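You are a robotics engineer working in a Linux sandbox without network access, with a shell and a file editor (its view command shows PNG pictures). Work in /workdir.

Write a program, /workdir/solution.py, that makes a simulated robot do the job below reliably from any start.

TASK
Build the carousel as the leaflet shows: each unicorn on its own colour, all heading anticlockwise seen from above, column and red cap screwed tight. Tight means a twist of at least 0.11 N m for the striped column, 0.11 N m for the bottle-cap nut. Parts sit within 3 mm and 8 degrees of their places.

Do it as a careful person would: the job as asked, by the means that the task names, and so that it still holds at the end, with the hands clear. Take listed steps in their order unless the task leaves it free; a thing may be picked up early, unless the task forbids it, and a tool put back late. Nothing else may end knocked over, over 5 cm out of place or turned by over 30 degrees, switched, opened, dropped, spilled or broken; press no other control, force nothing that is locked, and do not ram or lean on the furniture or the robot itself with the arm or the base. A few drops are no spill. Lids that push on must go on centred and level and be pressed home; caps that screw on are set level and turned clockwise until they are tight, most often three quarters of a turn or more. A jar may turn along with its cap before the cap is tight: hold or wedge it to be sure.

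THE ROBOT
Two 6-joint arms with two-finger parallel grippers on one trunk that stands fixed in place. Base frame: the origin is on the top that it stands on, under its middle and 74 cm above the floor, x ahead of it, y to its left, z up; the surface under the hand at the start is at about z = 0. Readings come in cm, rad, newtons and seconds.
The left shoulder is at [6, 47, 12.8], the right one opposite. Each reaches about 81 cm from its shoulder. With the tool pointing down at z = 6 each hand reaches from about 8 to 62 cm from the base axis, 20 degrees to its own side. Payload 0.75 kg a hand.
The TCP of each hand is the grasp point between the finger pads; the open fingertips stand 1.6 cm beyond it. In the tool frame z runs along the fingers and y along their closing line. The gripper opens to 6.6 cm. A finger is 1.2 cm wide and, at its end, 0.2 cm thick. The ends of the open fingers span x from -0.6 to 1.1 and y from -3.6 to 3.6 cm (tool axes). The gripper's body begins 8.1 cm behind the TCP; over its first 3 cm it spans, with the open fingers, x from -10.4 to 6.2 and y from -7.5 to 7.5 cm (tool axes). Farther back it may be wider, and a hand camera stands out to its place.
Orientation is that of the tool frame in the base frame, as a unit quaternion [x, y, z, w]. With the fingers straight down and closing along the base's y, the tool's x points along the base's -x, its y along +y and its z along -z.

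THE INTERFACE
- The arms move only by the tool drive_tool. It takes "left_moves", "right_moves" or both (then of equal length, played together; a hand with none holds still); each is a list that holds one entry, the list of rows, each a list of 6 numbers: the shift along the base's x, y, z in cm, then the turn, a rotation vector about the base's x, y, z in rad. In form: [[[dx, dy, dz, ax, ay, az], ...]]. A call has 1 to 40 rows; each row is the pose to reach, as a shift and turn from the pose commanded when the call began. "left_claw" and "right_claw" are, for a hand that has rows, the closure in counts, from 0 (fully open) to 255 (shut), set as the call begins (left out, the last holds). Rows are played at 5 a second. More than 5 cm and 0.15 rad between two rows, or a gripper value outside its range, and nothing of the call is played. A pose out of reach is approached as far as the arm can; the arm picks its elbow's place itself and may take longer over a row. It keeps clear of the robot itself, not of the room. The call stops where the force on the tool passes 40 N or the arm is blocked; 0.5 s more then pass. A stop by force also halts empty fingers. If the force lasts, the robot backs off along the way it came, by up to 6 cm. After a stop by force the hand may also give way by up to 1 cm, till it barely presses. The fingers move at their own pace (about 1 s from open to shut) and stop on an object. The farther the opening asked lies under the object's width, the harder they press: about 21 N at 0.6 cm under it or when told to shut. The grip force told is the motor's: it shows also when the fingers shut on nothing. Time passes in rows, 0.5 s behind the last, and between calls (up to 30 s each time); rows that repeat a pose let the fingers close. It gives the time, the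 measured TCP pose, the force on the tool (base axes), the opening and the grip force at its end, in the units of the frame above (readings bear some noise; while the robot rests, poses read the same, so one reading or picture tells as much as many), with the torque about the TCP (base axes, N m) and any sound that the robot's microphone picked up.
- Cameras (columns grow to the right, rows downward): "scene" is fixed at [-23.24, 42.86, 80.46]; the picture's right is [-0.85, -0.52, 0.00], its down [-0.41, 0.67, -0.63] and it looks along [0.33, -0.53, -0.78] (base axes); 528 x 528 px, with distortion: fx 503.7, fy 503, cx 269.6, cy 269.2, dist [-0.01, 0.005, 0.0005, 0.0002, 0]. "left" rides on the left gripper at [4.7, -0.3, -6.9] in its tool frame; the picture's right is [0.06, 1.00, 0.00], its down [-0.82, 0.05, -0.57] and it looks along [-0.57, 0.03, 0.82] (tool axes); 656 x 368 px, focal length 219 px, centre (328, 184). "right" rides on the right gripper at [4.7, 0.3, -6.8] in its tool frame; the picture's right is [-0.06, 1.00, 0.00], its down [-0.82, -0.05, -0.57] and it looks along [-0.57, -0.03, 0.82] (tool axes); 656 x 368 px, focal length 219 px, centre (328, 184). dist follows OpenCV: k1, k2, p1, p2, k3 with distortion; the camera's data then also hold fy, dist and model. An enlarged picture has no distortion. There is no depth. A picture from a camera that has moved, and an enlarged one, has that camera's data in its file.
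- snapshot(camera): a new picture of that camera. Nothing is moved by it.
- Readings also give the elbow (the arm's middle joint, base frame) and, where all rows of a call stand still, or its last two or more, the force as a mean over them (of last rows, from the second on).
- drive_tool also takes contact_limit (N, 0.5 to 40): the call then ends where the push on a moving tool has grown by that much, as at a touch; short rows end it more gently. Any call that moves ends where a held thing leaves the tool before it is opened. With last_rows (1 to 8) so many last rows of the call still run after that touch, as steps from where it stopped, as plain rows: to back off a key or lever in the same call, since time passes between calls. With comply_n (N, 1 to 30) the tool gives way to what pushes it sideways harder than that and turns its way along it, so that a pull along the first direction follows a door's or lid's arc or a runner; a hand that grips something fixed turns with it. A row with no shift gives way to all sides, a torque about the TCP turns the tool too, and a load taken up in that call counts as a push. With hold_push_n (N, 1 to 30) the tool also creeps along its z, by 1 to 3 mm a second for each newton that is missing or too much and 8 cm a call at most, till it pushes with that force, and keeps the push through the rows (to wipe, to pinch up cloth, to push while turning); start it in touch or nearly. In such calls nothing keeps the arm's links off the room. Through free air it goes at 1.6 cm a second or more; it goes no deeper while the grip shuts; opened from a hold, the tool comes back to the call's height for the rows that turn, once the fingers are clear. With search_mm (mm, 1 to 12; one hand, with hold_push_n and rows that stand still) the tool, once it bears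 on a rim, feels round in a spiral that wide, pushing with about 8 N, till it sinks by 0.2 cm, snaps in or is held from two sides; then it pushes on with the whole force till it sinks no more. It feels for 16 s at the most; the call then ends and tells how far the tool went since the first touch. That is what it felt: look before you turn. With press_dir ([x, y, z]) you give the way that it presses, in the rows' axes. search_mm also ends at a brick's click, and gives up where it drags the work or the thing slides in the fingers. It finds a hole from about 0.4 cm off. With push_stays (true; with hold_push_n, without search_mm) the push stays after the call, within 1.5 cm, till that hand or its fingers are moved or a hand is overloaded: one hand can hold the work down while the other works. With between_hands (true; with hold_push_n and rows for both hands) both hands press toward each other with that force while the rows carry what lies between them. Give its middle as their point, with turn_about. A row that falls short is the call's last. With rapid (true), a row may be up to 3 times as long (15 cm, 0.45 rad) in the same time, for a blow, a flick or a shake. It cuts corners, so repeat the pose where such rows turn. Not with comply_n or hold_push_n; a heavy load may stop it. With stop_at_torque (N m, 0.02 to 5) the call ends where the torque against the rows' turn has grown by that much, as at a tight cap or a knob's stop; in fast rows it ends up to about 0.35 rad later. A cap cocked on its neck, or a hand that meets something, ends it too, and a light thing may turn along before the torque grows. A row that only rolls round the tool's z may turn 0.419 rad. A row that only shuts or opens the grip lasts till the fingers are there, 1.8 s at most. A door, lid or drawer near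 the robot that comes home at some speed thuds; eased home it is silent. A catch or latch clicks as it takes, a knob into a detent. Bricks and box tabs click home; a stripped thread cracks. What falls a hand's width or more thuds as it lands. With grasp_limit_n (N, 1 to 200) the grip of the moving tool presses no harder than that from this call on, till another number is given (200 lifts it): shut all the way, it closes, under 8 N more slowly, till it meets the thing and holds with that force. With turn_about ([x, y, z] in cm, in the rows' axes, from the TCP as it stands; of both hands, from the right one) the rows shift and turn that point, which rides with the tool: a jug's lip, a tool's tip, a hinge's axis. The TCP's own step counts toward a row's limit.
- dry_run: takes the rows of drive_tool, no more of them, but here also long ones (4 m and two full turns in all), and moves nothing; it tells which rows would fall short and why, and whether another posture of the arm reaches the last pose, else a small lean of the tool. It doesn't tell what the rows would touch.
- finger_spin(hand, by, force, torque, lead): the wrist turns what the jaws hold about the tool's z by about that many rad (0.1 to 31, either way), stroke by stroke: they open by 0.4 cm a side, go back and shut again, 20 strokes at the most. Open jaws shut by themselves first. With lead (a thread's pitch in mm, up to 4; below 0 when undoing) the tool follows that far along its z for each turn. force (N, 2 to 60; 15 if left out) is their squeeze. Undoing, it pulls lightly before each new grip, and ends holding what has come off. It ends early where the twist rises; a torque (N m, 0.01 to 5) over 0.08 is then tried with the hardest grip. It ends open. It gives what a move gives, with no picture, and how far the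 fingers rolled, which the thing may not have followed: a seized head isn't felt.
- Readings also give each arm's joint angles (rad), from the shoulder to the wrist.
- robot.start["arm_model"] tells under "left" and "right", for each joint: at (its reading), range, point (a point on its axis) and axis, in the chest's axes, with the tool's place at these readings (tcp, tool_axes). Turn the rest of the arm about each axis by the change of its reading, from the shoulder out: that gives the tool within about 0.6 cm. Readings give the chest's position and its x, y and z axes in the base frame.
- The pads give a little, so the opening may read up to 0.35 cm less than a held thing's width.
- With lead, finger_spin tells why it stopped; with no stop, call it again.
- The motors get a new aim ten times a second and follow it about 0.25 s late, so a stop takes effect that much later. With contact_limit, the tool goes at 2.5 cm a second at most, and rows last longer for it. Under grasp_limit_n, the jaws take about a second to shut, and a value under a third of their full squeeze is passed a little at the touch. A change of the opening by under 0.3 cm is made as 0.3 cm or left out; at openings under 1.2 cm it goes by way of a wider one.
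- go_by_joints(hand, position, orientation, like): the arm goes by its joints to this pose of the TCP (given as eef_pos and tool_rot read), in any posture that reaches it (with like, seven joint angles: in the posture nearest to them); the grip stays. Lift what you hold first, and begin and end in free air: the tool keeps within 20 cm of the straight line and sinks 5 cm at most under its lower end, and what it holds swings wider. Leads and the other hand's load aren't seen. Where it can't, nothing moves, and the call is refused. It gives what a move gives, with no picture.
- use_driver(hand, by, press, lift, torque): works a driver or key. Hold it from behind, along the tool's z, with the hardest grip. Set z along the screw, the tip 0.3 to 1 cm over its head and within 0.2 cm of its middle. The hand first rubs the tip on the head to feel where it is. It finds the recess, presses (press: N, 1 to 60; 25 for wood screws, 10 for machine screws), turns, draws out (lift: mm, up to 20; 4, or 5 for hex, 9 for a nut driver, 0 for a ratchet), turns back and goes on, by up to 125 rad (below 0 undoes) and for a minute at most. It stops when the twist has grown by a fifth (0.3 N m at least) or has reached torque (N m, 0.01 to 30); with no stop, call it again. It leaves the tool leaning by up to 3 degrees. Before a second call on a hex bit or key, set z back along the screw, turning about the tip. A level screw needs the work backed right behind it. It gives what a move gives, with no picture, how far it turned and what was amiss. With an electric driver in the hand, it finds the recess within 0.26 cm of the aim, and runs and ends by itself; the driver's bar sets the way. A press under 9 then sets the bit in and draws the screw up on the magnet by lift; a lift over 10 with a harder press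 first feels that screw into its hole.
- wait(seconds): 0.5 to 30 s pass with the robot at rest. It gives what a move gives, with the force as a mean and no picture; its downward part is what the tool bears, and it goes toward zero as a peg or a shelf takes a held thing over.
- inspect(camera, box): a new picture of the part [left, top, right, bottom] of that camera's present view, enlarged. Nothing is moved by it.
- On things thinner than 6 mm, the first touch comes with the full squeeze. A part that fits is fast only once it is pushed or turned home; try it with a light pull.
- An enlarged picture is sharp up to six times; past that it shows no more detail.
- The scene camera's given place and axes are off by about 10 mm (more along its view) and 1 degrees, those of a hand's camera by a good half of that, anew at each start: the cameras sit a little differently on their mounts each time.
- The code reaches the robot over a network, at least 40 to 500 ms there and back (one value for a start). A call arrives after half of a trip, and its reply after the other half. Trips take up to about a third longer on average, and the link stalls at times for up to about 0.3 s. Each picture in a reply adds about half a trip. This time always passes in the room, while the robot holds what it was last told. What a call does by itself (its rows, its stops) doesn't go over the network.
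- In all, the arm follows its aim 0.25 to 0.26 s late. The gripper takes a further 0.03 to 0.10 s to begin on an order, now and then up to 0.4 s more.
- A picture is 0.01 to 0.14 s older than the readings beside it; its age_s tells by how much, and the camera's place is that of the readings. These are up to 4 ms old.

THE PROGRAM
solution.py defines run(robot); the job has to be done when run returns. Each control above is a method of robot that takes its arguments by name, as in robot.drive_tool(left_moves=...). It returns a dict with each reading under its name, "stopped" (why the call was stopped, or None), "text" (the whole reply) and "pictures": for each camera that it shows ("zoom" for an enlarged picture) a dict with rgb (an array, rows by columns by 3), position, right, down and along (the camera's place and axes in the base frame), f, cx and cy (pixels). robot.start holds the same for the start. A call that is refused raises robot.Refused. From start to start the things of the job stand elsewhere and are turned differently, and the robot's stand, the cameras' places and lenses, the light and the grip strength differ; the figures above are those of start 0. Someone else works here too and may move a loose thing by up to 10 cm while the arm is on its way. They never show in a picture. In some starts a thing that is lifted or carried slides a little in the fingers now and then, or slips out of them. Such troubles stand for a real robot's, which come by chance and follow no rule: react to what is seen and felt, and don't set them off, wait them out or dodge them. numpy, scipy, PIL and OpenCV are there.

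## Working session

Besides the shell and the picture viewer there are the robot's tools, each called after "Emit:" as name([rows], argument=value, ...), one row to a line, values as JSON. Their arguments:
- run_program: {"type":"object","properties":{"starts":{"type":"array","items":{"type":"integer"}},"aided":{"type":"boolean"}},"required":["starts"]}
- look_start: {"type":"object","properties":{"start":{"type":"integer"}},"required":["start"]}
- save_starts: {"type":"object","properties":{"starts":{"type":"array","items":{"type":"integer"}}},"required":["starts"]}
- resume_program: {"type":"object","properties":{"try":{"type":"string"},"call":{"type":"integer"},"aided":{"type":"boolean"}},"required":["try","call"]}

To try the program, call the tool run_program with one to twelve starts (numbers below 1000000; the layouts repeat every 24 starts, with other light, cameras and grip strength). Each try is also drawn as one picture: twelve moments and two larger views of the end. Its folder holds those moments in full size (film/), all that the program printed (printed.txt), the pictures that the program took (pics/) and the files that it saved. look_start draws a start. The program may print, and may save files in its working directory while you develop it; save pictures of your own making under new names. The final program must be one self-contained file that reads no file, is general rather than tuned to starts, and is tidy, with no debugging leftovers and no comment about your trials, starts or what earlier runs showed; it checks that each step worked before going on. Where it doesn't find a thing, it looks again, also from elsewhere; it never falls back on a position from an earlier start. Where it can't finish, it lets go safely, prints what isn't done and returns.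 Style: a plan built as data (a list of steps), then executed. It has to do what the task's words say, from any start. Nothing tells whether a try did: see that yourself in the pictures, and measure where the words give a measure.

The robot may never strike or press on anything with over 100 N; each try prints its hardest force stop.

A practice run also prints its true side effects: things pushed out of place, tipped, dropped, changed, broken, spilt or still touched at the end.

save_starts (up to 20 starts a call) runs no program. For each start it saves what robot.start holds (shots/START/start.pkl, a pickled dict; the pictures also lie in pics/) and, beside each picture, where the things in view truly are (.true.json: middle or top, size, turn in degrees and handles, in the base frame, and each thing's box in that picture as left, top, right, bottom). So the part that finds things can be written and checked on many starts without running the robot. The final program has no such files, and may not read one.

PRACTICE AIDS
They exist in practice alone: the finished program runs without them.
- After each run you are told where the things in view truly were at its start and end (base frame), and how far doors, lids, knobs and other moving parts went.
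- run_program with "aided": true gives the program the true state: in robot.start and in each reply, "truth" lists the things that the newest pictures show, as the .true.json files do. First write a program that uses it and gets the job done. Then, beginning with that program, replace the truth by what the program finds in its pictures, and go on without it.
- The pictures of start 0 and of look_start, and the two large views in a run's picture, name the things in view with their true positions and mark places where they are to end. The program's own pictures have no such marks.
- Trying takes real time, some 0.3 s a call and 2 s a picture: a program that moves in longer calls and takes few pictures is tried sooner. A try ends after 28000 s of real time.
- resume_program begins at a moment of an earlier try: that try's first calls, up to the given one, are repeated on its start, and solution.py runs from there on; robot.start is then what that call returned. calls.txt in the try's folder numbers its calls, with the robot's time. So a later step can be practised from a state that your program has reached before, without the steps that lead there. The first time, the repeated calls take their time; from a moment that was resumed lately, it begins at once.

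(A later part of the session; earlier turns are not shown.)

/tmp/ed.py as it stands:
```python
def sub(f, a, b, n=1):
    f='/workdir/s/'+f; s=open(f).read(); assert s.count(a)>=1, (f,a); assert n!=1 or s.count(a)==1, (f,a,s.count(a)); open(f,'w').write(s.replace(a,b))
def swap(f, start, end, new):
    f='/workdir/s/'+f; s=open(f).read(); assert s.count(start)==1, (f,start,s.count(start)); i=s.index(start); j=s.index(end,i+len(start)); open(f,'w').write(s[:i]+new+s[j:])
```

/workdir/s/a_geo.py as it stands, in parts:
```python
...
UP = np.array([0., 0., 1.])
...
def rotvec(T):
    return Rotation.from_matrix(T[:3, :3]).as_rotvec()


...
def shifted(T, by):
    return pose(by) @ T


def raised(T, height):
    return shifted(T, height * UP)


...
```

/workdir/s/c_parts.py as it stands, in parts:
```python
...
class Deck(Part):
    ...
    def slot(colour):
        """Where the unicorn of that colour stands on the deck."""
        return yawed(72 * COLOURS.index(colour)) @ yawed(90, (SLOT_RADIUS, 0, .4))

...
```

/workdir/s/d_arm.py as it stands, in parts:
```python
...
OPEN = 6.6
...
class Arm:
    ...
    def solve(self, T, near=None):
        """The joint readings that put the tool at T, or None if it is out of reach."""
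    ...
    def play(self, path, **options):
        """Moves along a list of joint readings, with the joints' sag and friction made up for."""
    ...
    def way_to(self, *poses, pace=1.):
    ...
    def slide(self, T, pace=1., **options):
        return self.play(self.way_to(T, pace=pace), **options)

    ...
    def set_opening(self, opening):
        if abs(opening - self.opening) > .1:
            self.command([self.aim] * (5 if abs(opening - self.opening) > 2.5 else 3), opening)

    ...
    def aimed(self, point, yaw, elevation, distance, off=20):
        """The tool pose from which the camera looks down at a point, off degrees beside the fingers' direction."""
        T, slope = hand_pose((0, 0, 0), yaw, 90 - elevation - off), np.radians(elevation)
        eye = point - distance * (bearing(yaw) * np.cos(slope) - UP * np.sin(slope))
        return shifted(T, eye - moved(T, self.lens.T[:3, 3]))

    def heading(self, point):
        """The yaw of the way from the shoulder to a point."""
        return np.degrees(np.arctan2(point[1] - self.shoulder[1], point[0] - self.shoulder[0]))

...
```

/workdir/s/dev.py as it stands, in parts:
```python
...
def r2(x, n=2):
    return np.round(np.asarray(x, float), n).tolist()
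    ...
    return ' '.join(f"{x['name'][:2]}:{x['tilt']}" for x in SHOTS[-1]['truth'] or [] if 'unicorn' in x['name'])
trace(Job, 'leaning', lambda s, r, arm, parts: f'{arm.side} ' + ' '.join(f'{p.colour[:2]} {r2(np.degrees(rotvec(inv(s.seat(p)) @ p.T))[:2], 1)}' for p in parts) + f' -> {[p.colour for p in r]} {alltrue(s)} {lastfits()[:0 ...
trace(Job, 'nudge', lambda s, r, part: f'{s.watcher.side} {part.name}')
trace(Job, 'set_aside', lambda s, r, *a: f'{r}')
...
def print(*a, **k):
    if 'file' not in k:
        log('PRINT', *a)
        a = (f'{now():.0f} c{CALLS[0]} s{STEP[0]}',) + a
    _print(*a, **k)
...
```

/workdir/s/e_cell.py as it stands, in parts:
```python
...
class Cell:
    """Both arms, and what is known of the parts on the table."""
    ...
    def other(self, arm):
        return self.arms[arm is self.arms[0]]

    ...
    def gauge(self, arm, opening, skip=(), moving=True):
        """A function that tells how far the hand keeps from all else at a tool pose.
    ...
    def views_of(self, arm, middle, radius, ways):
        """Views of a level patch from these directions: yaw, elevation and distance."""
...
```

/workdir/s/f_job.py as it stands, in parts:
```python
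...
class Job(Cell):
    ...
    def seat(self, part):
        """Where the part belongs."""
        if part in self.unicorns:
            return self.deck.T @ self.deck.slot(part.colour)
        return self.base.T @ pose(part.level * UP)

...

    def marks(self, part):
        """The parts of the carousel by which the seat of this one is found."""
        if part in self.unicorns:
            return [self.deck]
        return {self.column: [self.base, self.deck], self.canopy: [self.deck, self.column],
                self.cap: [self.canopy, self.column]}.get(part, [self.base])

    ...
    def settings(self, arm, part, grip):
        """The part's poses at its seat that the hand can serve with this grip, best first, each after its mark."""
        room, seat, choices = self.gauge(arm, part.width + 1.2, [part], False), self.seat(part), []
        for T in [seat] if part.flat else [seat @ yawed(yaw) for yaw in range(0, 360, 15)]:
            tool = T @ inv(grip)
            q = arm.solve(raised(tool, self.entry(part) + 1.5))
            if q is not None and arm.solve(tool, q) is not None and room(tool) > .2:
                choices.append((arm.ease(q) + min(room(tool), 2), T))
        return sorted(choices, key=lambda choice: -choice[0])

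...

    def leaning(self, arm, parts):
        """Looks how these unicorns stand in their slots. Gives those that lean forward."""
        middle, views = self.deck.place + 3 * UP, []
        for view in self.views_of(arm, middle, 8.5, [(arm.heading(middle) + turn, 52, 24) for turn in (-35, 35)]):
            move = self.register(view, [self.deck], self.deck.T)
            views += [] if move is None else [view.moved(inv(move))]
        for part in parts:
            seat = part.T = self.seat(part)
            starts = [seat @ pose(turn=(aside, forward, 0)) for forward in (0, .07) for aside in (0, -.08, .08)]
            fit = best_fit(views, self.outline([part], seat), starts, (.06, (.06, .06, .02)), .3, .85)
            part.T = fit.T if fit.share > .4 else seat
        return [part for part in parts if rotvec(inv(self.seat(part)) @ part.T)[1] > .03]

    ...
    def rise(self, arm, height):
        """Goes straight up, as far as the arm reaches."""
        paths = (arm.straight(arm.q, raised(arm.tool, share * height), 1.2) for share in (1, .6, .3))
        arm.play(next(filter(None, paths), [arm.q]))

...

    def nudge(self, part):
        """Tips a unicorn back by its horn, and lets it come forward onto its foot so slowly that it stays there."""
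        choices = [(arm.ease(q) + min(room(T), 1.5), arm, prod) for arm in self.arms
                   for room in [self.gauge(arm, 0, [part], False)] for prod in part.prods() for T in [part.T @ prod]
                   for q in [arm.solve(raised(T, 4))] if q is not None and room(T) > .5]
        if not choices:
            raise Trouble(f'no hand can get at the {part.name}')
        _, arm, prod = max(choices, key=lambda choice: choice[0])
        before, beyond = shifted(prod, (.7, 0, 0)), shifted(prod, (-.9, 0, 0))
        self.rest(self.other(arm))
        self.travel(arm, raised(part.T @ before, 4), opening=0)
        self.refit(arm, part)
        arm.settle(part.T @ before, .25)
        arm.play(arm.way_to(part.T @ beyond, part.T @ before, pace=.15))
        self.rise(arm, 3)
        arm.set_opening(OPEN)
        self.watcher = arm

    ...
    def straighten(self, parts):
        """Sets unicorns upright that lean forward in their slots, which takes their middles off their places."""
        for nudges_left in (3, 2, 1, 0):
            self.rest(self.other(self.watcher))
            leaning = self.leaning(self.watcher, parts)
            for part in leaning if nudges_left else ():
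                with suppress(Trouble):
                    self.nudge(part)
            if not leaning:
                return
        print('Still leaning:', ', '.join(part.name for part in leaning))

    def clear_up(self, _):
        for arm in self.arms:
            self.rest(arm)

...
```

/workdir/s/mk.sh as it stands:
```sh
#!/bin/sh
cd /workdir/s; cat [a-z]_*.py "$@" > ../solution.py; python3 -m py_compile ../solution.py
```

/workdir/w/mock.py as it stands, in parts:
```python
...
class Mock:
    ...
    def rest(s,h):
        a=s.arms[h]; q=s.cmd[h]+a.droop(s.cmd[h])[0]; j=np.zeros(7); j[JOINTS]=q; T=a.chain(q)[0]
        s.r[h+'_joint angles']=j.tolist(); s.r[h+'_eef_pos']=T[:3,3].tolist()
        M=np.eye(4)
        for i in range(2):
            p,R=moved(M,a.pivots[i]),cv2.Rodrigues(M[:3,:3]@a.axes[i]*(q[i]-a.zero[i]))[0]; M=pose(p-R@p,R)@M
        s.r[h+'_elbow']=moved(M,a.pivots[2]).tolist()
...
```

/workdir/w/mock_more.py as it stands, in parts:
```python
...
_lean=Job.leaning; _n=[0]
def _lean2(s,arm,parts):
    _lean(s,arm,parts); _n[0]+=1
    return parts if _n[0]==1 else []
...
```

```bash
cd /workdir/s; cat > /tmp/e1.py <<'E'
exec(open('/tmp/ed.py').read())
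sub('f_job.py','''    def marks(self, part):
''','''    def stoop(self, part):
        """How far a unicorn leans forward in its slot, at the tip of its horn."""
        return part.size * rotvec(inv(self.seat(part)) @ part.T)[1]

    def marks(self, part):
''')
sub('f_job.py',"if rotvec(inv(self.seat(part)) @ part.T)[1] > .03]","if self.stoop(part) > .22]")
swap('f_job.py','    def nudge(self, part):','        choices =','''    def nudge(self, part, more):
        """Tips a unicorn back onto its foot by its horn, and that much more."""
''')
sub('f_job.py',"shifted(prod, (-.9, 0, 0))","shifted(prod, (-self.stoop(part) - more, 0, 0))")
sub('f_job.py','''        arm.play(arm.way_to(part.T @ beyond, part.T @ before, pace=.15))
        self.rise(arm, 3)
        arm.set_opening(OPEN)
''','''        arm.slide(part.T @ beyond, .15)
        arm.play(arm.way_to(part.T @ before, raised(part.T @ before, 3), pace=.5))
        arm.set_opening(OPEN)
''')
swap('f_job.py','        for nudges_left in (3, 2, 1, 0):','    def clear_up','''        leaning = self.leaning(parts)
        for more in (0, .15, .3):
            for part in leaning:
                with suppress(Trouble):
                    self.nudge(part, more)
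            leaning = leaning and self.leaning(parts)
        for part in leaning:
            print(f'The {part.name} still leans in its slot.')

''')
sub('f_job.py','''    def leaning(self, arm, parts):
        """Looks how these unicorns stand in their slots. Gives those that lean forward."""
        middle, views = self.deck.place + 3 * UP, []
''','''    def leaning(self, parts):
        """Looks how these unicorns stand in their slots. Gives those that lean forward."""
        arm, middle, views = self.watcher, self.deck.place + 3 * UP, []
        self.rest(self.other(arm))
''')
sub('dev.py',"lambda s, r, arm, parts: f'{arm.side} ' +","lambda s, r, parts: f'{s.watcher.side} ' +")
sub('dev.py',"lambda s, r, part: f'{s.watcher.side} {part.name}')","lambda s, r, part, more: f'{s.watcher.side} {part.name} {more}')")
E
python /tmp/e1.py; cd ../w; sed -i 's/def _lean2(s,arm,parts)/def _lean2(s,parts)/; s/_lean(s,arm,parts)/_lean(s,parts)/' mock_more.py
cat >> mock_more.py <<'E'
_vo=Cell.views_of
def _vo2(s,arm,middle,radius,ways):
    r=_vo(s,arm,middle,radius,ways)
    if len(r)<len(ways):
        for yaw,el,di in ways:
            T=arm.aimed(middle,yaw,el,di,20); print('VIEWS',sys._getframe(1).f_code.co_name,arm.side,r2(middle),round(yaw),r2(s.gauge(arm,OPEN)(T)),arm.solve(T) is not None)
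    return r
Cell.views_of=_vo2
E
(timeout 500 python mock.py 23 0 > /tmp/a.txt 2>&1 & timeout 500 python mock.py 15 0 > /tmp/b.txt 2>&1; wait); cat /tmp/a.txt /tmp/b.txt; for k in 15 23; do sed -n '/unicorns upright/,/== canopy/p' mock/$k/log.txt | cut -c1-150 | grep -v "register\|refit\|settle"; done
```

```text
615 c283 s11 VIEWS leaning left [16.24, -0.63, 7.43] -113 4.0 True
615 c283 s11 VIEWS leaning left [16.24, -0.63, 7.43] -43 0.09 True
693 c316 s11 VIEWS leaning right [16.24, -0.63, 7.43] 43 0.89 True
693 c316 s11 VIEWS leaning right [16.24, -0.63, 7.43] 113 4.0 True
856 c400 s16 The carousel is built.
856 c400 s16 wall 46 peak MB 152
877 c408 s16 The carousel is built.
877 c408 s16 wall 55 peak MB 152
614 c282 == unicorns upright
623 c286 leaning right pi [0.0, 0.0] ye [0.0, 0.0] gr [0.0, 0.0] bl [0.0, 0.0] pu [0.0, 0.0] -> ['pink', 'yellow', 'green', 'blue', 'purple']  
640 c293 nudge left pink unicorn 0
657 c300 nudge right yellow unicorn 0
674 c307 nudge left green unicorn 0
689 c313 nudge left blue unicorn 0
704 c319 nudge left purple unicorn 0
711 c323 leaning left pi [0.0, 0.0] ye [0.0, 0.0] gr [0.0, 0.0] bl [0.0, 0.0] pu [0.0, 0.0] -> []  
711 c323 == canopy on the column
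612 c281 == unicorns upright
615 c283 PRINT VIEWS leaning left [16.24, -0.63, 7.43] -113 4.0 True
615 c283 PRINT VIEWS leaning left [16.24, -0.63, 7.43] -43 0.09 True
615 c283 leaning left pi [0.0, 0.0] ye [0.0, 0.0] gr [0.0, 0.0] bl [0.0, 0.0] pu [0.0, 0.0] -> ['pink', 'yellow', 'green', 'blue', 'purple']  
630 c289 nudge left pink unicorn 0
644 c295 nudge left yellow unicorn 0
659 c301 nudge left green unicorn 0
676 c308 nudge right blue unicorn 0
690 c314 nudge right purple unicorn 0
693 c316 PRINT VIEWS leaning right [16.24, -0.63, 7.43] 43 0.89 True
693 c316 PRINT VIEWS leaning right [16.24, -0.63, 7.43] 113 4.0 True
693 c316 leaning right pi [0.0, 0.0] ye [0.0, 0.0] gr [0.0, 0.0] bl [0.0, 0.0] pu [0.0, 0.0] -> []  
693 c316 == canopy on the column
```

```bash
cd /workdir/s; cat > /tmp/e1.py <<'E'
exec(open('/tmp/ed.py').read())
sub('f_job.py','''        for view in self.views_of(arm, middle, 8.5, [(arm.heading(middle) + turn, 52, 24) for turn in (-35, 35)]):
''','''        ways = [(arm.heading(middle) + arm.sign * turn, 52, 24) for turn in (-35, 15)]
        for view in self.views_of(arm, middle, 8.5, ways):
''')
E
python /tmp/e1.py; cd ../w; (timeout 500 python mock.py 23 0 > /tmp/a.txt 2>&1 & timeout 500 python mock.py 12 0 > /tmp/b.txt 2>&1; wait); cat /tmp/a.txt /tmp/b.txt; cd ../s; ./mk.sh dev.py; awk 'length>120{print FILENAME": "FNR}' [a-g]_*.py; mkdir -p old/v062; cp [a-g]_*.py old/v062
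```

```text
865 c404 s16 The carousel is built.
865 c404 s16 wall 47 peak MB 152
862 c410 s16 The carousel is built.
862 c410 s16 wall 48 peak MB 152
```

Emit:
run_program(starts=[120,121,122,123,124,125,126,127,128,129,130,143])

```text
start 120: the program ran to its end; ended at 1053 s after 508 calls; force stops 0; side effects: none; picture: runs/062_start120/film.png
truly, at the start (base frame, cm): carousel base middle [17.3, -3.3, 3.8], turned 42.0 degrees; wooden spacer middle [-1.3, 25.5, 1.2], turned 87.0 degrees; carousel deck middle [4.5, -29.4, 1.6], turned 94.0 degrees; pink carousel unicorn middle [8.5, 24.2, 4.2], turned -95.0 degrees; yellow carousel unicorn middle [2.5, 24.7, 4.2], turned -95.0 degrees; green carousel unicorn middle [14.5, 23.7, 4.2], turned -95.0 degrees; blue carousel unicorn middle [7.8, 15.2, 4.2], turned -95.0 degrees; purple carousel unicorn middle [13.7, 14.8, 4.2], turned -95.0 degrees; striped canopy middle [21.7, -31.0, 3.0], turned -88.0 degrees; striped column middle [21.8, 14.1, 6.8], turned 85.0 degrees; bottle-cap nut middle [21.6, 26.8, 1.3], turned 143.0 degrees; carousel leaflet middle [46.6, -3.6, 13.3], turned -101.0 degrees; rider board middle [12.7, 19.4, 1.1], turned -95.0 degrees; canopy board middle [12.0, -25.9, 0.3], turned -91.0 degrees
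truly, at the end (base frame, cm): carousel base middle [16.9, -3.2, 3.8], turned 39.0 degrees; carousel deck middle [16.9, -3.3, 5.4], turned -5.0 degrees; pink carousel unicorn middle [16.3, -8.9, 8.3], turned -5.0 degrees; yellow carousel unicorn middle [22.2, -5.5, 8.3], turned 67.0 degrees; green carousel unicorn middle [20.5, 1.0, 8.3], turned 139.0 degrees; blue carousel unicorn middle [13.9, 1.5, 8.3], turned -149.0 degrees; purple carousel unicorn middle [11.3, -4.5, 8.3], turned -77.0 degrees; striped canopy middle [16.8, -3.3, 15.6], turned -105.0 degrees; striped column middle [16.9, -3.2, 12.7], turned 82.0 degrees; bottle-cap nut middle [16.9, -3.2, 18.7], turned -46.0 degrees; canopy board middle [12.0, -25.9, 0.3], turned -91.0 degrees; rider board middle [12.6, 19.5, 1.1], turned -95.0 degrees; carousel leaflet middle [46.6, -3.6, 13.3], turned -101.0 degrees
1053 c508 s16 The carousel is built.
1053 c508 s16 wall 1334 peak MB 169

start 121: the program ran to its end; ended at 1135 s after 529 calls; force stops 0; side effects: none; picture: runs/062_start121/film.png
truly, at the start (base frame, cm): carousel base middle [16.7, 3.3, 3.8], turned -73.0 degrees; wooden spacer middle [-2.0, 27.8, 1.3], turned -107.0 degrees; carousel deck middle [2.0, -22.7, 1.6], turned -170.0 degrees; pink carousel unicorn middle [7.2, 28.4, 4.2], turned -92.0 degrees; yellow carousel unicorn middle [1.2, 28.6, 4.2], turned -92.0 degrees; green carousel unicorn middle [13.2, 28.3, 4.2], turned -92.0 degrees; blue carousel unicorn middle [6.9, 19.4, 4.2], turned -92.0 degrees; purple carousel unicorn middle [12.9, 19.3, 4.2], turned -92.0 degrees; striped canopy middle [22.5, -19.4, 3.0], turned 90.0 degrees; striped column middle [21.0, 19.0, 6.8], turned 88.0 degrees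; bottle-cap nut middle [19.6, 38.1, 0.7], turned 113.0 degrees; coin chute middle [33.0, -64.5, 4.6], turned 180.0 degrees; canopy board middle [13.7, -19.4, 0.3], turned -90.0 degrees; sorter base middle [31.5, -86.0, 5.1], turned -90.0 degrees; coin sorter leaflet middle [58.4, -86.0, 13.3], turned -90.0 degrees
truly, at the end (base frame, cm): carousel base middle [16.7, 3.4, 3.8], turned -74.0 degrees; carousel deck middle [16.7, 3.4, 5.4], turned 110.0 degrees; pink carousel unicorn middle [22.0, 5.2, 8.3], turned 110.0 degrees; yellow carousel unicorn middle [16.6, 8.7, 8.3], turned -178.0 degrees; green carousel unicorn middle [11.1, 4.9, 8.3], turned -106.0 degrees; blue carousel unicorn middle [13.6, -1.3, 8.3], turned -34.0 degrees; purple carousel unicorn middle [20.2, -1.1, 8.3], turned 38.0 degrees; striped canopy middle [16.7, 3.4, 15.6], turned 110.0 degrees; striped column middle [16.7, 3.4, 12.7], turned 87.0 degrees; bottle-cap nut middle [16.7, 3.4, 18.7], turned 107.0 degrees; rider board middle [11.7, 24.3, 1.1], turned -91.0 degrees; canopy board middle [13.7, -19.4, 0.3], turned -90.0 degrees; carousel leaflet middle [44.9, 3.5, 13.3], turned -81.0 degrees; coin chute middle [33.0, -64.5, 4.6], turned 180.0 degrees
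1135 c529 s16 The carousel is built.
1135 c529 s16 wall 1435 peak MB 170

start 122: the program ran to its end; ended at 1192 s after 550 calls; force stops 0; side effects: none; picture: runs/062_start122/film.png
truly, at the start (base frame, cm): carousel base middle [19.3, 0.0, 3.8], turned -85.0 degrees; wooden spacer middle [-1.8, 22.2, 1.1], turned -110.0 degrees; carousel deck middle [3.9, -25.3, 1.6], turned -70.0 degrees; pink carousel unicorn middle [8.5, 25.7, 4.2], turned -90.0 degrees; yellow carousel unicorn middle [2.5, 25.7, 4.2], turned -90.0 degrees; green carousel unicorn middle [14.5, 25.6, 4.2], turned -90.0 degrees; blue carousel unicorn middle [8.5, 16.7, 4.2], turned -90.0 degrees; purple carousel unicorn middle [14.5, 16.6, 4.2], turned -90.0 degrees; striped canopy middle [22.8, -35.3, 2.9], turned 1.0 degrees; striped column middle [22.6, 16.6, 6.8], turned 90.0 degrees; bottle-cap nut middle [8.3, 33.7, 0.7], turned 132.0 degrees; carousel leaflet middle [43.2, 4.4, 13.3], turned -96.0 degrees; rider board middle [13.1, 21.2, 1.1], turned -90.0 degrees; canopy board middle [12.7, -25.3, 0.3], turned -90.0 degrees
truly, at the end (base frame, cm): carousel base middle [19.1, -0.4, 3.8], turned -87.0 degrees; carousel deck middle [19.0, -0.4, 5.4], turned -131.0 degrees; pink carousel unicorn middle [14.7, 3.5, 8.3], turned -131.0 degrees; yellow carousel unicorn middle [14.1, -3.4, 8.3], turned -59.0 degrees; green carousel unicorn middle [20.4, -6.1, 8.3], turned 13.0 degrees; blue carousel unicorn middle [24.6, -0.9, 8.3], turned 85.0 degrees; purple carousel unicorn middle [21.3, 4.8, 8.3], turned 157.0 degrees; striped canopy middle [19.1, -0.3, 15.6], turned 45.0 degrees; striped column middle [19.1, -0.4, 12.7], turned 73.0 degrees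; bottle-cap nut middle [19.1, -0.4, 18.7], turned 148.0 degrees; canopy board middle [12.7, -25.3, 0.3], turned -90.0 degrees; rider board middle [13.0, 21.6, 1.1], turned -90.0 degrees; carousel leaflet middle [43.2, 4.4, 13.3], turned -96.0 degrees
1192 c550 s16 The carousel is built.
1192 c550 s16 wall 1605 peak MB 170

start 123: the program ran to its end; ended at 1117 s after 487 calls; force stops 0; side effects: none; picture: runs/062_start123/film.png
truly, at the start (base frame, cm): carousel base middle [15.6, -1.5, 3.8], turned 178.0 degrees; wooden spacer middle [2.9, 18.3, 1.3], turned -169.0 degrees; carousel deck middle [5.3, -20.1, 1.6], turned 93.0 degrees; pink carousel unicorn middle [7.9, 24.0, 4.2], turned -90.0 degrees; yellow carousel unicorn middle [1.9, 24.0, 4.2], turned -90.0 degrees; green carousel unicorn middle [13.9, 24.0, 4.2], turned -90.0 degrees; blue carousel unicorn middle [7.9, 15.0, 4.2], turned -90.0 degrees; purple carousel unicorn middle [13.9, 15.0, 4.2], turned -90.0 degrees; striped canopy middle [22.0, -18.9, 3.0], turned 92.0 degrees; striped column middle [22.0, 15.0, 6.8], turned 90.0 degrees; bottle-cap nut middle [23.6, 33.0, 0.7], turned -133.0 degrees; carousel leaflet middle [46.7, -2.4, 13.3], turned -102.0 degrees; canopy board middle [13.7, -23.9, 0.3], turned -86.0 degrees; rider board middle [12.5, 19.5, 1.1], turned -90.0 degrees
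truly, at the end (base frame, cm): carousel base middle [15.4, -1.1, 3.8], turned -178.0 degrees; carousel deck middle [15.5, -1.2, 5.4], turned -26.0 degrees; pink carousel unicorn middle [13.0, -6.2, 8.3], turned -26.0 degrees; yellow carousel unicorn middle [19.5, -5.1, 8.3], turned 46.0 degrees; green carousel unicorn middle [20.6, 1.5, 8.3], turned 118.0 degrees; striped canopy middle [15.4, -1.2, 15.6], turned 135.0 degrees; striped column middle [15.4, -1.1, 12.7], turned 94.0 degrees; bottle-cap nut middle [15.4, -1.1, 18.7], turned 66.0 degrees; canopy board middle [13.7, -23.9, 0.3], turned -86.0 degrees; rider board middle [12.8, 19.6, 1.1], turned -90.0 degrees; carousel leaflet middle [46.7, -2.4, 13.3], turned -102.0 degrees
1117 c487 s16 The carousel is built.
1117 c487 s16 wall 1464 peak MB 170

start 124: the program ran to its end; ended at 1167 s after 562 calls; force stops 0; side effects: none; picture: runs/062_start124/film.png
truly, at the start (base frame, cm): carousel base middle [20.1, -2.1, 3.8], turned -14.0 degrees; wooden spacer middle [-1.2, 17.8, 1.3], turned 104.0 degrees; carousel deck middle [5.7, -22.0, 1.6], turned 7.0 degrees; pink carousel unicorn middle [7.4, 24.4, 4.2], turned -94.0 degrees; yellow carousel unicorn middle [1.4, 24.8, 4.2], turned -94.0 degrees; green carousel unicorn middle [13.4, 24.0, 4.2], turned -94.0 degrees; blue carousel unicorn middle [6.9, 15.4, 4.2], turned -94.0 degrees; purple carousel unicorn middle [12.8, 15.0, 4.2], turned -94.0 degrees; striped canopy middle [23.5, -25.8, 3.0], turned 90.0 degrees; striped column middle [20.9, 14.5, 6.8], turned 86.0 degrees; bottle-cap nut middle [10.6, 32.6, 0.7], turned 14.0 degrees; carousel leaflet middle [44.1, -7.5, 13.3], turned -87.0 degrees; rider board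 middle [11.7, 19.6, 1.1], turned -94.0 degrees; canopy board middle [14.7, -25.8, 0.3], turned -90.0 degrees
truly, at the end (base frame, cm): carousel base middle [19.8, -1.3, 3.8], turned -16.0 degrees; carousel deck middle [19.9, -1.3, 5.4], turned -48.0 degrees; pink carousel unicorn middle [15.7, -5.0, 8.3], turned -48.0 degrees; yellow carousel unicorn middle [22.0, -6.1, 8.3], turned 24.0 degrees; green carousel unicorn middle [25.4, -0.7, 8.3], turned 96.0 degrees; blue carousel unicorn middle [20.9, 4.0, 8.3], turned 168.0 degrees; purple carousel unicorn middle [15.2, 1.4, 8.3], turned -120.0 degrees; striped canopy middle [19.7, -1.3, 15.6], turned 102.0 degrees; striped column middle [19.8, -1.3, 12.7], turned 84.0 degrees; bottle-cap nut middle [19.8, -1.3, 18.7], turned -60.0 degrees; canopy board middle [14.7, -25.8, 0.3], turned -90.0 degrees; rider board middle [11.6, 19.9, 1.1], turned -93.0 degrees; carousel leaflet middle [44.1, -7.5, 13.3], turned -87.0 degrees
242 c104 s3 Trouble: the deck slipped out of the right hand.
274 c123 s3 Trouble: the deck slipped out of the right hand.
962 c458 s13 Trouble: the left hand does not get to its place.
1167 c562 s16 The carousel is built.
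1167 c562 s16 wall 1494 peak MB 169

start 125: the program ran to its end; ended at 1112 s after 503 calls; force stops 0; side effects: none; picture: runs/062_start125/film.png
truly, at the start (base frame, cm): carousel base middle [20.3, -2.3, 3.8], turned -42.0 degrees; wooden spacer middle [17.1, 22.8, 1.3], turned -81.0 degrees; carousel deck middle [4.9, -23.8, 1.6], turned 95.0 degrees; pink carousel unicorn middle [7.9, 24.0, 4.2], turned -90.0 degrees; yellow carousel unicorn middle [1.9, 24.0, 4.2], turned -90.0 degrees; green carousel unicorn middle [13.9, 24.0, 4.2], turned -90.0 degrees; blue carousel unicorn middle [7.9, 15.0, 4.2], turned -90.0 degrees; purple carousel unicorn middle [13.9, 15.0, 4.2], turned -90.0 degrees; striped canopy middle [22.2, -27.0, 3.0], turned 89.0 degrees; striped column middle [22.0, 15.0, 6.8], turned 90.0 degrees; bottle-cap nut middle [19.3, 27.7, 1.3], turned 121.0 degrees; carousel leaflet middle [45.5, -6.5, 13.3], turned -96.0 degrees; canopy board middle [13.4, -26.9, 0.3], turned -91.0 degrees; rider board middle [12.5, 19.5, 1.1], turned -90.0 degrees
truly, at the end (base frame, cm): carousel base middle [20.2, -2.3, 3.8], turned -42.0 degrees; carousel deck middle [20.3, -2.2, 5.4], turned 32.0 degrees; pink carousel unicorn middle [23.1, -6.8, 8.3], turned 32.0 degrees; yellow carousel unicorn middle [25.5, -1.0, 8.3], turned 104.0 degrees; green carousel unicorn middle [20.7, 3.1, 8.3], turned 176.0 degrees; blue carousel unicorn middle [15.1, -0.2, 8.3], turned -113.0 degrees; purple carousel unicorn middle [16.8, -6.4, 8.3], turned -40.0 degrees; striped canopy middle [20.1, -2.3, 15.6], turned 70.0 degrees; striped column middle [20.2, -2.3, 12.7], turned 91.0 degrees; bottle-cap nut middle [20.2, -2.3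, 18.7], turned -124.0 degrees; canopy board middle [13.4, -26.9, 0.3], turned -91.0 degrees; rider board middle [12.5, 19.8, 1.1], turned -90.0 degrees; carousel leaflet middle [45.5, -6.5, 13.3], turned -96.0 degrees
1112 c503 s16 The carousel is built.
1112 c503 s16 wall 1489 peak MB 169

start 126: the program ran to its end; ended at 1223 s after 525 calls; force stops 0; side effects: none; picture: runs/062_start126/film.png
truly, at the start (base frame, cm): carousel base middle [19.0, -2.5, 3.8], turned 27.0 degrees; wooden spacer middle [19.0, 20.7, 1.3], turned 77.0 degrees; carousel deck middle [3.1, -27.2, 1.6], turned -63.0 degrees; pink carousel unicorn middle [8.0, 25.4, 4.2], turned -91.0 degrees; yellow carousel unicorn middle [2.0, 25.5, 4.2], turned -91.0 degrees; green carousel unicorn middle [14.0, 25.4, 4.2], turned -91.0 degrees; blue carousel unicorn middle [7.9, 16.4, 4.2], turned -91.0 degrees; purple carousel unicorn middle [13.9, 16.4, 4.2], turned -91.0 degrees; striped canopy middle [20.5, -24.9, 3.0], turned 97.0 degrees; striped column middle [22.0, 16.3, 6.8], turned 89.0 degrees; bottle-cap nut middle [16.6, 33.9, 0.7], turned 158.0 degrees; carousel leaflet middle [43.9, -3.3, 13.3], turned -94.0 degrees; rider board middle [12.6, 20.9, 1.1], turned -91.0 degrees; canopy board middle [11.8, -26.0, 0.3], turned -83.0 degrees
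truly, at the end (base frame, cm): carousel base middle [19.1, -2.4, 3.8], turned 26.0 degrees; carousel deck middle [19.1, -2.3, 5.4], turned 71.0 degrees; pink carousel unicorn middle [24.3, -4.2, 8.3], turned 71.0 degrees; yellow carousel unicorn middle [22.3, 1.9, 8.3], turned 143.0 degrees; green carousel unicorn middle [15.9, 2.3, 8.3], turned -145.0 degrees; purple carousel unicorn middle [18.9, -8.0, 8.3], turned -1.0 degrees; striped canopy middle [19.0, -2.4, 15.6], turned 117.0 degrees; striped column middle [19.1, -2.4, 12.7], turned 74.0 degrees; bottle-cap nut middle [19.1, -2.4, 18.7], turned 3.0 degrees; canopy board middle [11.8, -26.0, 0.3], turned -83.0 degrees; rider board middle [12.5, 21.3, 1.1], turned -91.0 degrees; carousel leaflet middle [43.9, -3.3, 13.3], turned -94.0 degrees
1223 c525 s16 The carousel is built.
1223 c525 s16 wall 1594 peak MB 190

start 127: the program ran to its end; ended at 1072 s after 535 calls; force stops 0; side effects: none; picture: runs/062_start127/film.png
truly, at the start (base frame, cm): carousel base middle [17.4, 0.5, 3.8], turned -73.0 degrees; wooden spacer middle [-0.6, 30.2, 1.2], turned -173.0 degrees; carousel deck middle [2.6, -29.7, 1.5], turned 34.0 degrees; pink carousel unicorn middle [9.4, 28.1, 4.2], turned -88.0 degrees; yellow carousel unicorn middle [3.4, 27.9, 4.2], turned -88.0 degrees; green carousel unicorn middle [15.4, 28.4, 4.2], turned -88.0 degrees; blue carousel unicorn middle [9.7, 19.1, 4.2], turned -88.0 degrees; purple carousel unicorn middle [15.7, 19.4, 4.2], turned -88.0 degrees; striped canopy middle [22.3, -20.5, 3.0], turned 90.0 degrees; striped column middle [23.8, 19.7, 6.8], turned 92.0 degrees; bottle-cap nut middle [22.1, 38.7, 0.7], turned 76.0 degrees; carousel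 leaflet middle [45.3, 3.4, 13.3], turned -78.0 degrees; canopy board middle [13.5, -20.5, 0.3], turned -90.0 degrees; rider board middle [14.1, 23.8, 1.1], turned -88.0 degrees
truly, at the end (base frame, cm): carousel base middle [17.4, 0.5, 3.8], turned -74.0 degrees; carousel deck middle [17.4, 0.5, 5.4], turned -106.0 degrees; green carousel unicorn middle [21.0, -4.0, 8.3], turned 38.0 degrees; blue carousel unicorn middle [22.7, 2.5, 8.3], turned 110.0 degrees; striped canopy middle [17.4, 0.5, 15.6], turned 130.0 degrees; striped column middle [17.4, 0.5, 12.7], turned 91.0 degrees; bottle-cap nut middle [17.4, 0.5, 18.7], turned -112.0 degrees; rider board middle [14.1, 24.5, 1.1], turned -88.0 degrees; canopy board middle [13.5, -20.5, 0.3], turned -90.0 degrees; carousel leaflet middle [45.3, 3.4, 13.3], turned -78.0 degrees
832 c408 s12 Trouble: the canopy is not where it was.
1072 c535 s16 The carousel is built.
1072 c535 s16 wall 1440 peak MB 169

start 128: the program ran to its end; ended at 507 s after 250 calls; force stops 5, the hardest at 62 N; side effects: none; picture: runs/062_start128/film.png
truly, at the start (base frame, cm): carousel base middle [17.2, -5.9, 3.8], turned -168.0 degrees; wooden spacer middle [0.3, 12.9, 1.3], turned 92.0 degrees; carousel deck middle [0.9, -29.8, 1.6], turned 51.0 degrees; pink carousel unicorn middle [9.3, 23.7, 4.2], turned -89.0 degrees; yellow carousel unicorn middle [3.3, 23.6, 4.2], turned -89.0 degrees; green carousel unicorn middle [15.3, 23.8, 4.2], turned -89.0 degrees; blue carousel unicorn middle [9.4, 14.7, 4.2], turned -89.0 degrees; purple carousel unicorn middle [15.4, 14.8, 4.2], turned -89.0 degrees; striped canopy middle [25.4, -35.1, 2.8], turned -23.0 degrees; striped column middle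 [23.5, 14.9, 6.8], turned 91.0 degrees; bottle-cap nut middle [23.6, 28.2, 1.3], turned 48.0 degrees; carousel leaflet middle [43.1, 2.2, 13.3], turned -87.0 degrees; canopy board middle [13.5, -25.5, 0.3], turned -90.0 degrees; rider board middle [14.0, 19.3, 1.1], turned -89.0 degrees
truly, at the end (base frame, cm): carousel base middle [17.2, -5.9, 3.8], turned -168.0 degrees; wooden spacer middle [17.2, -5.9, 3.7], turned 121.0 degrees; carousel deck middle [0.8, -29.7, 1.6], turned 52.0 degrees; pink carousel unicorn middle [9.3, 23.7, 4.2], turned -89.0 degrees; yellow carousel unicorn middle [3.3, 23.6, 4.2], turned -89.0 degrees; green carousel unicorn middle [15.3, 23.8, 4.2], turned -89.0 degrees; blue carousel unicorn middle [9.4, 14.7, 4.2], turned -89.0 degrees; purple carousel unicorn middle [15.4, 14.8, 4.2], turned -89.0 degrees; striped canopy middle [25.3, -35.1, 2.8], turned -23.0 degrees; striped column middle [23.5, 14.9, 6.8], turned 91.0 degrees; bottle-cap nut middle [23.6, 28.2, 1.3], turned 48.0 degrees; canopy board middle [13.5, -25.4, 0.3], turned -90.0 degrees; rider board middle [14.0, 19.3, 1.1], turned -89.0 degrees; carousel leaflet middle [43.1, 2.2, 13.3], turned -87.0 degrees
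239 c97 s2 Trouble: the carousel is not where it was.
268 c112 s2 Trouble: the carousel is not where it was.
300 c127 s2 Trouble: the carousel is not where it was.
334 c142 s2 Trouble: the carousel is not where it was.
402 c178 s3 Trouble: the right hand met something.
426 c195 s3 Trouble: the right hand met something.
450 c212 s3 Trouble: the right hand met something.
475 c229 s3 Trouble: the right hand met something.
500 c246 s3 Trouble: the right hand met something.
507 c250 s4 Not done: deck on the spacer; column on the stud; column screwed tight; first unicorn on its colour; second unicorn on its colour; third unicorn on its colour; fourth unicorn on its colour; fifth unicorn on its colour; unicorns upright; canopy on the column; cap on the stud; cap screwed tight; hands clear
507 c250 s4 wall 653 peak MB 195

start 129: the program ran to its end; ended at 1095 s after 520 calls; force stops 0; side effects: none; picture: runs/062_start129/film.png
truly, at the start (base frame, cm): carousel base middle [19.6, -3.3, 3.8], turned 141.0 degrees; wooden spacer middle [0.8, 18.1, 1.3], turned 0.0 degrees; carousel deck middle [1.9, -27.8, 1.6], turned -17.0 degrees; pink carousel unicorn middle [9.5, 23.5, 4.2], turned -91.0 degrees; yellow carousel unicorn middle [3.5, 23.6, 4.2], turned -91.0 degrees; green carousel unicorn middle [15.5, 23.4, 4.2], turned -91.0 degrees; blue carousel unicorn middle [9.3, 14.5, 4.2], turned -91.0 degrees; purple carousel unicorn middle [15.3, 14.4, 4.2], turned -91.0 degrees; striped canopy middle [21.5, -29.4, 3.0], turned 83.0 degrees; striped column middle [23.4, 14.2, 6.8], turned 89.0 degrees; bottle-cap nut middle [16.4, 29.4, 0.7], turned 91.0 degrees; carousel leaflet middle [46.5, 2.8, 13.3], turned -103.0 degrees; rider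 board middle [14.0, 18.9, 1.1], turned -91.0 degrees; canopy board middle [12.7, -28.4, 0.3], turned -97.0 degrees
truly, at the end (base frame, cm): carousel base middle [19.0, -3.9, 3.8], turned 134.0 degrees; carousel deck middle [18.9, -3.9, 5.4], turned -113.0 degrees; pink carousel unicorn middle [13.6, -1.6, 8.3], turned -113.0 degrees; green carousel unicorn middle [21.8, -8.6, 8.3], turned 31.0 degrees; purple carousel unicorn middle [19.4, 1.7, 8.3], turned 175.0 degrees; striped canopy middle [19.0, -3.9, 15.6], turned 150.0 degrees; striped column middle [19.0, -3.9, 12.7], turned 81.0 degrees; bottle-cap nut middle [19.0, -3.9, 18.7], turned 179.0 degrees; canopy board middle [12.7, -28.4, 0.3], turned -97.0 degrees; rider board middle [13.9, 19.1, 1.1], turned -91.0 degrees; carousel leaflet middle [46.5, 2.8, 13.3], turned -103.0 degrees
1094 c520 s16 The carousel is built.
1094 c520 s16 wall 1438 peak MB 169

start 130: the program ran to its end; ended at 1156 s after 577 calls; force stops 0; side effects: none; picture: runs/062_start130/film.png
truly, at the start (base frame, cm): carousel base middle [21.3, -2.6, 3.8], turned -180.0 degrees; wooden spacer middle [20.7, 15.2, 1.1], turned -144.0 degrees; carousel deck middle [2.7, -30.0, 1.5], turned -84.0 degrees; pink carousel unicorn middle [7.9, 29.0, 4.2], turned -90.0 degrees; yellow carousel unicorn middle [1.9, 29.0, 4.2], turned -90.0 degrees; green carousel unicorn middle [13.9, 29.0, 4.2], turned -90.0 degrees; blue carousel unicorn middle [7.9, 20.0, 4.2], turned -90.0 degrees; purple carousel unicorn middle [13.9, 20.0, 4.2], turned -90.0 degrees; striped canopy middle [22.3, -20.5, 3.0], turned 90.0 degrees; striped column middle [22.0, 20.0, 6.8], turned 90.0 degrees; bottle-cap nut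 middle [19.6, 37.0, 0.7], turned 4.0 degrees; carousel leaflet middle [43.6, 12.8, 13.3], turned -89.0 degrees; canopy board middle [13.5, -20.5, 0.3], turned -90.0 degrees; rider board middle [12.5, 24.5, 1.1], turned -90.0 degrees
truly, at the end (base frame, cm): carousel base middle [21.3, -2.5, 3.8], turned -179.0 degrees; carousel deck middle [21.3, -2.4, 5.4], turned 23.0 degrees; pink carousel unicorn middle [23.5, -7.6, 8.3], turned 25.0 degrees; yellow carousel unicorn middle [26.8, -2.0, 8.3], turned 95.0 degrees; green carousel unicorn middle [22.5, 3.0, 8.3], turned 167.0 degrees; blue carousel unicorn middle [16.3, 0.6, 8.3], turned -121.0 degrees; purple carousel unicorn middle [16.9, -6.3, 8.3], turned -49.0 degrees; striped canopy middle [21.3, -2.5, 15.6], turned 110.0 degrees; striped column middle [21.3, -2.5, 12.7], turned 89.0 degrees; bottle-cap nut middle [21.3, -2.5, 18.7], turned 46.0 degrees; rider board middle [12.5, 24.9, 1.1], turned -90.0 degrees; canopy board middle [13.5, -20.5, 0.3], turned -90.0 degrees; carousel leaflet middle [43.6, 12.8, 13.3], turned -89.0 degrees
941 c456 s13 Trouble: the left hand does not get to its place.
1156 c577 s16 The carousel is built.
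1156 c577 s16 wall 1483 peak MB 169

start 143: the program ran to its end; ended at 1211 s after 496 calls; force stops 0; side effects: none; picture: runs/062_start143/film.png
truly, at the start (base frame, cm): carousel base middle [16.5, 0.6, 3.8], turned 100.0 degrees; wooden spacer middle [29.3, -16.3, 1.3], turned -145.0 degrees; carousel deck middle [29.4, 25.8, 1.6], turned 4.0 degrees; pink carousel unicorn middle [20.3, -24.4, 4.2], turned 89.0 degrees; yellow carousel unicorn middle [26.3, -24.5, 4.2], turned 89.0 degrees; green carousel unicorn middle [14.3, -24.3, 4.2], turned 89.0 degrees; blue carousel unicorn middle [20.5, -15.4, 4.2], turned 89.0 degrees; purple carousel unicorn middle [14.5, -15.3, 4.2], turned 89.0 degrees; striped canopy middle [7.0, 27.1, 3.0], turned -87.0 degrees; striped column middle [6.4, -15.1, 6.8], turned -91.0 degrees; bottle-cap nut middle [20.0, -33.6, 0.7], turned 83.0 degrees; canopy board middle [15.8, 27.6, 0.3], turned 93.0 degrees; rider board middle [15.8, -19.8, 1.1], turned 89.0 degrees
truly, at the end (base frame, cm): carousel base middle [16.6, 0.3, 3.8], turned 98.0 degrees; wooden spacer middle [16.7, 0.3, 3.7], turned -107.0 degrees; carousel deck middle [16.6, 0.5, 5.4], turned 89.0 degrees; pink carousel unicorn middle [22.1, 0.3, 8.3], turned 89.0 degrees; yellow carousel unicorn middle [18.4, 5.9, 8.3], turned 161.0 degrees; green carousel unicorn middle [12.3, 3.6, 8.3], turned -127.0 degrees; blue carousel unicorn middle [11.8, -3.0, 8.3], turned -55.0 degrees; purple carousel unicorn middle [18.3, -5.2, 8.3], turned 17.0 degrees; striped canopy middle [16.6, 0.3, 15.6], turned -69.0 degrees; striped column middle [16.6, 0.3, 12.7], turned -107.0 degrees; bottle-cap nut middle [16.6, 0.3, 18.7],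 turned -102.0 degrees; canopy board middle [15.8, 27.6, 0.3], turned 93.0 degrees; rider board middle [15.7, -20.5, 1.1], turned 89.0 degrees; carousel leaflet middle [-16.1, 9.8, 13.3], turned 89.0 degrees
1211 c496 s16 The carousel is built.
1211 c496 s16 wall 1555 peak MB 168
```

```bash
cd /workdir/runs; for d in 062_*; do echo $d; grep -h " leaning \| nudge " $d/log.txt | cut -d' ' -f3- | sed "s/, /,/g; s/'//g" | cut -c1-150; done
```

```text
062_start120
leaning right pi [-4.7,4.7] ye [4.7,-0.0] gr [0.1,-0.2] bl [0.4,0.6] pu [0.1,4.6] -> [pink,purple]  
nudge right pink unicorn 0
nudge right purple unicorn 0
leaning right pi [-4.7,-0.2] ye [4.7,-0.0] gr [0.0,-0.2] bl [0.0,0.2] pu [0.1,0.1] -> []  
062_start121
leaning right pi [-4.6,-0.0] ye [-4.1,-0.1] gr [4.7,0.1] bl [0.1,-0.0] pu [-0.0,0.1] -> []  
062_start122
leaning right pi [-0.1,4.3] ye [4.7,0.2] gr [4.7,-0.0] bl [-0.1,0.1] pu [0.6,4.2] -> [pink,purple]  
nudge left pink unicorn 0
nudge left purple unicorn 0
leaning left pi [-0.1,-0.0] ye [4.7,-0.3] gr [4.1,0.0] bl [-0.2,0.1] pu [0.0,-0.2] -> []  
062_start123
leaning right pi [-0.0,0.3] ye [-0.6,0.0] gr [4.7,-0.1] bl [0.0,0.2] pu [0.1,-0.1] -> []  
062_start124
leaning left pi [-0.4,-0.1] ye [1.1,-0.2] gr [-0.1,0.4] bl [0.1,0.0] pu [0.0,-0.1] -> []  
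062_start125
leaning right pi [0.2,4.6] ye [-4.6,-0.1] gr [-3.7,-0.4] bl [0.2,-0.1] pu [-4.7,-0.0] -> [pink]  
nudge right pink unicorn 0
leaning right pi [-4.6,-0.1] ye [-4.6,-0.1] gr [-3.7,-0.3] bl [0.2,-0.1] pu [-4.7,0.0] -> []  
062_start126
leaning right pi [0.0,-0.1] ye [-4.1,0.1] gr [-0.1,-0.0] bl [-0.0,-0.2] pu [-0.0,4.7] -> [purple]  
nudge right purple unicorn 0
leaning right pi [-0.0,-0.1] ye [-4.1,0.1] gr [-0.1,-0.1] bl [-0.0,-0.2] pu [0.0,0.1] -> []  
062_start127
leaning right pi [-1.5,-0.0] ye [-0.1,0.3] gr [-4.8,0.0] bl [0.1,-0.1] pu [0.2,-0.1] -> []  
062_start128
062_start129
leaning right pi [4.8,3.5] ye [0.4,-0.0] gr [-0.2,0.1] bl [-4.6,0.0] pu [-0.0,4.2] -> [pink,purple]  
nudge left pink unicorn 0
nudge left purple unicorn 0
leaning left pi [4.7,0.1] ye [-0.0,-0.3] gr [-0.0,-0.1] bl [0.8,0.0] pu [-0.0,-0.0] -> []  
062_start130
leaning right pi [-0.0,-0.0] ye [-0.1,4.3] gr [1.1,4.3] bl [4.7,1.6] pu [4.7,1.7] -> [yellow,green]  
nudge left yellow unicorn 0
nudge left green unicorn 0
leaning left pi [-0.2,0.2] ye [-0.2,0.1] gr [0.1,0.4] bl [4.7,-0.1] pu [4.6,0.0] -> []  
062_start143
leaning left pi [-0.1,-0.0] ye [4.5,0.1] gr [-4.7,-0.0] bl [4.7,0.1] pu [0.2,0.2] -> []  
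```

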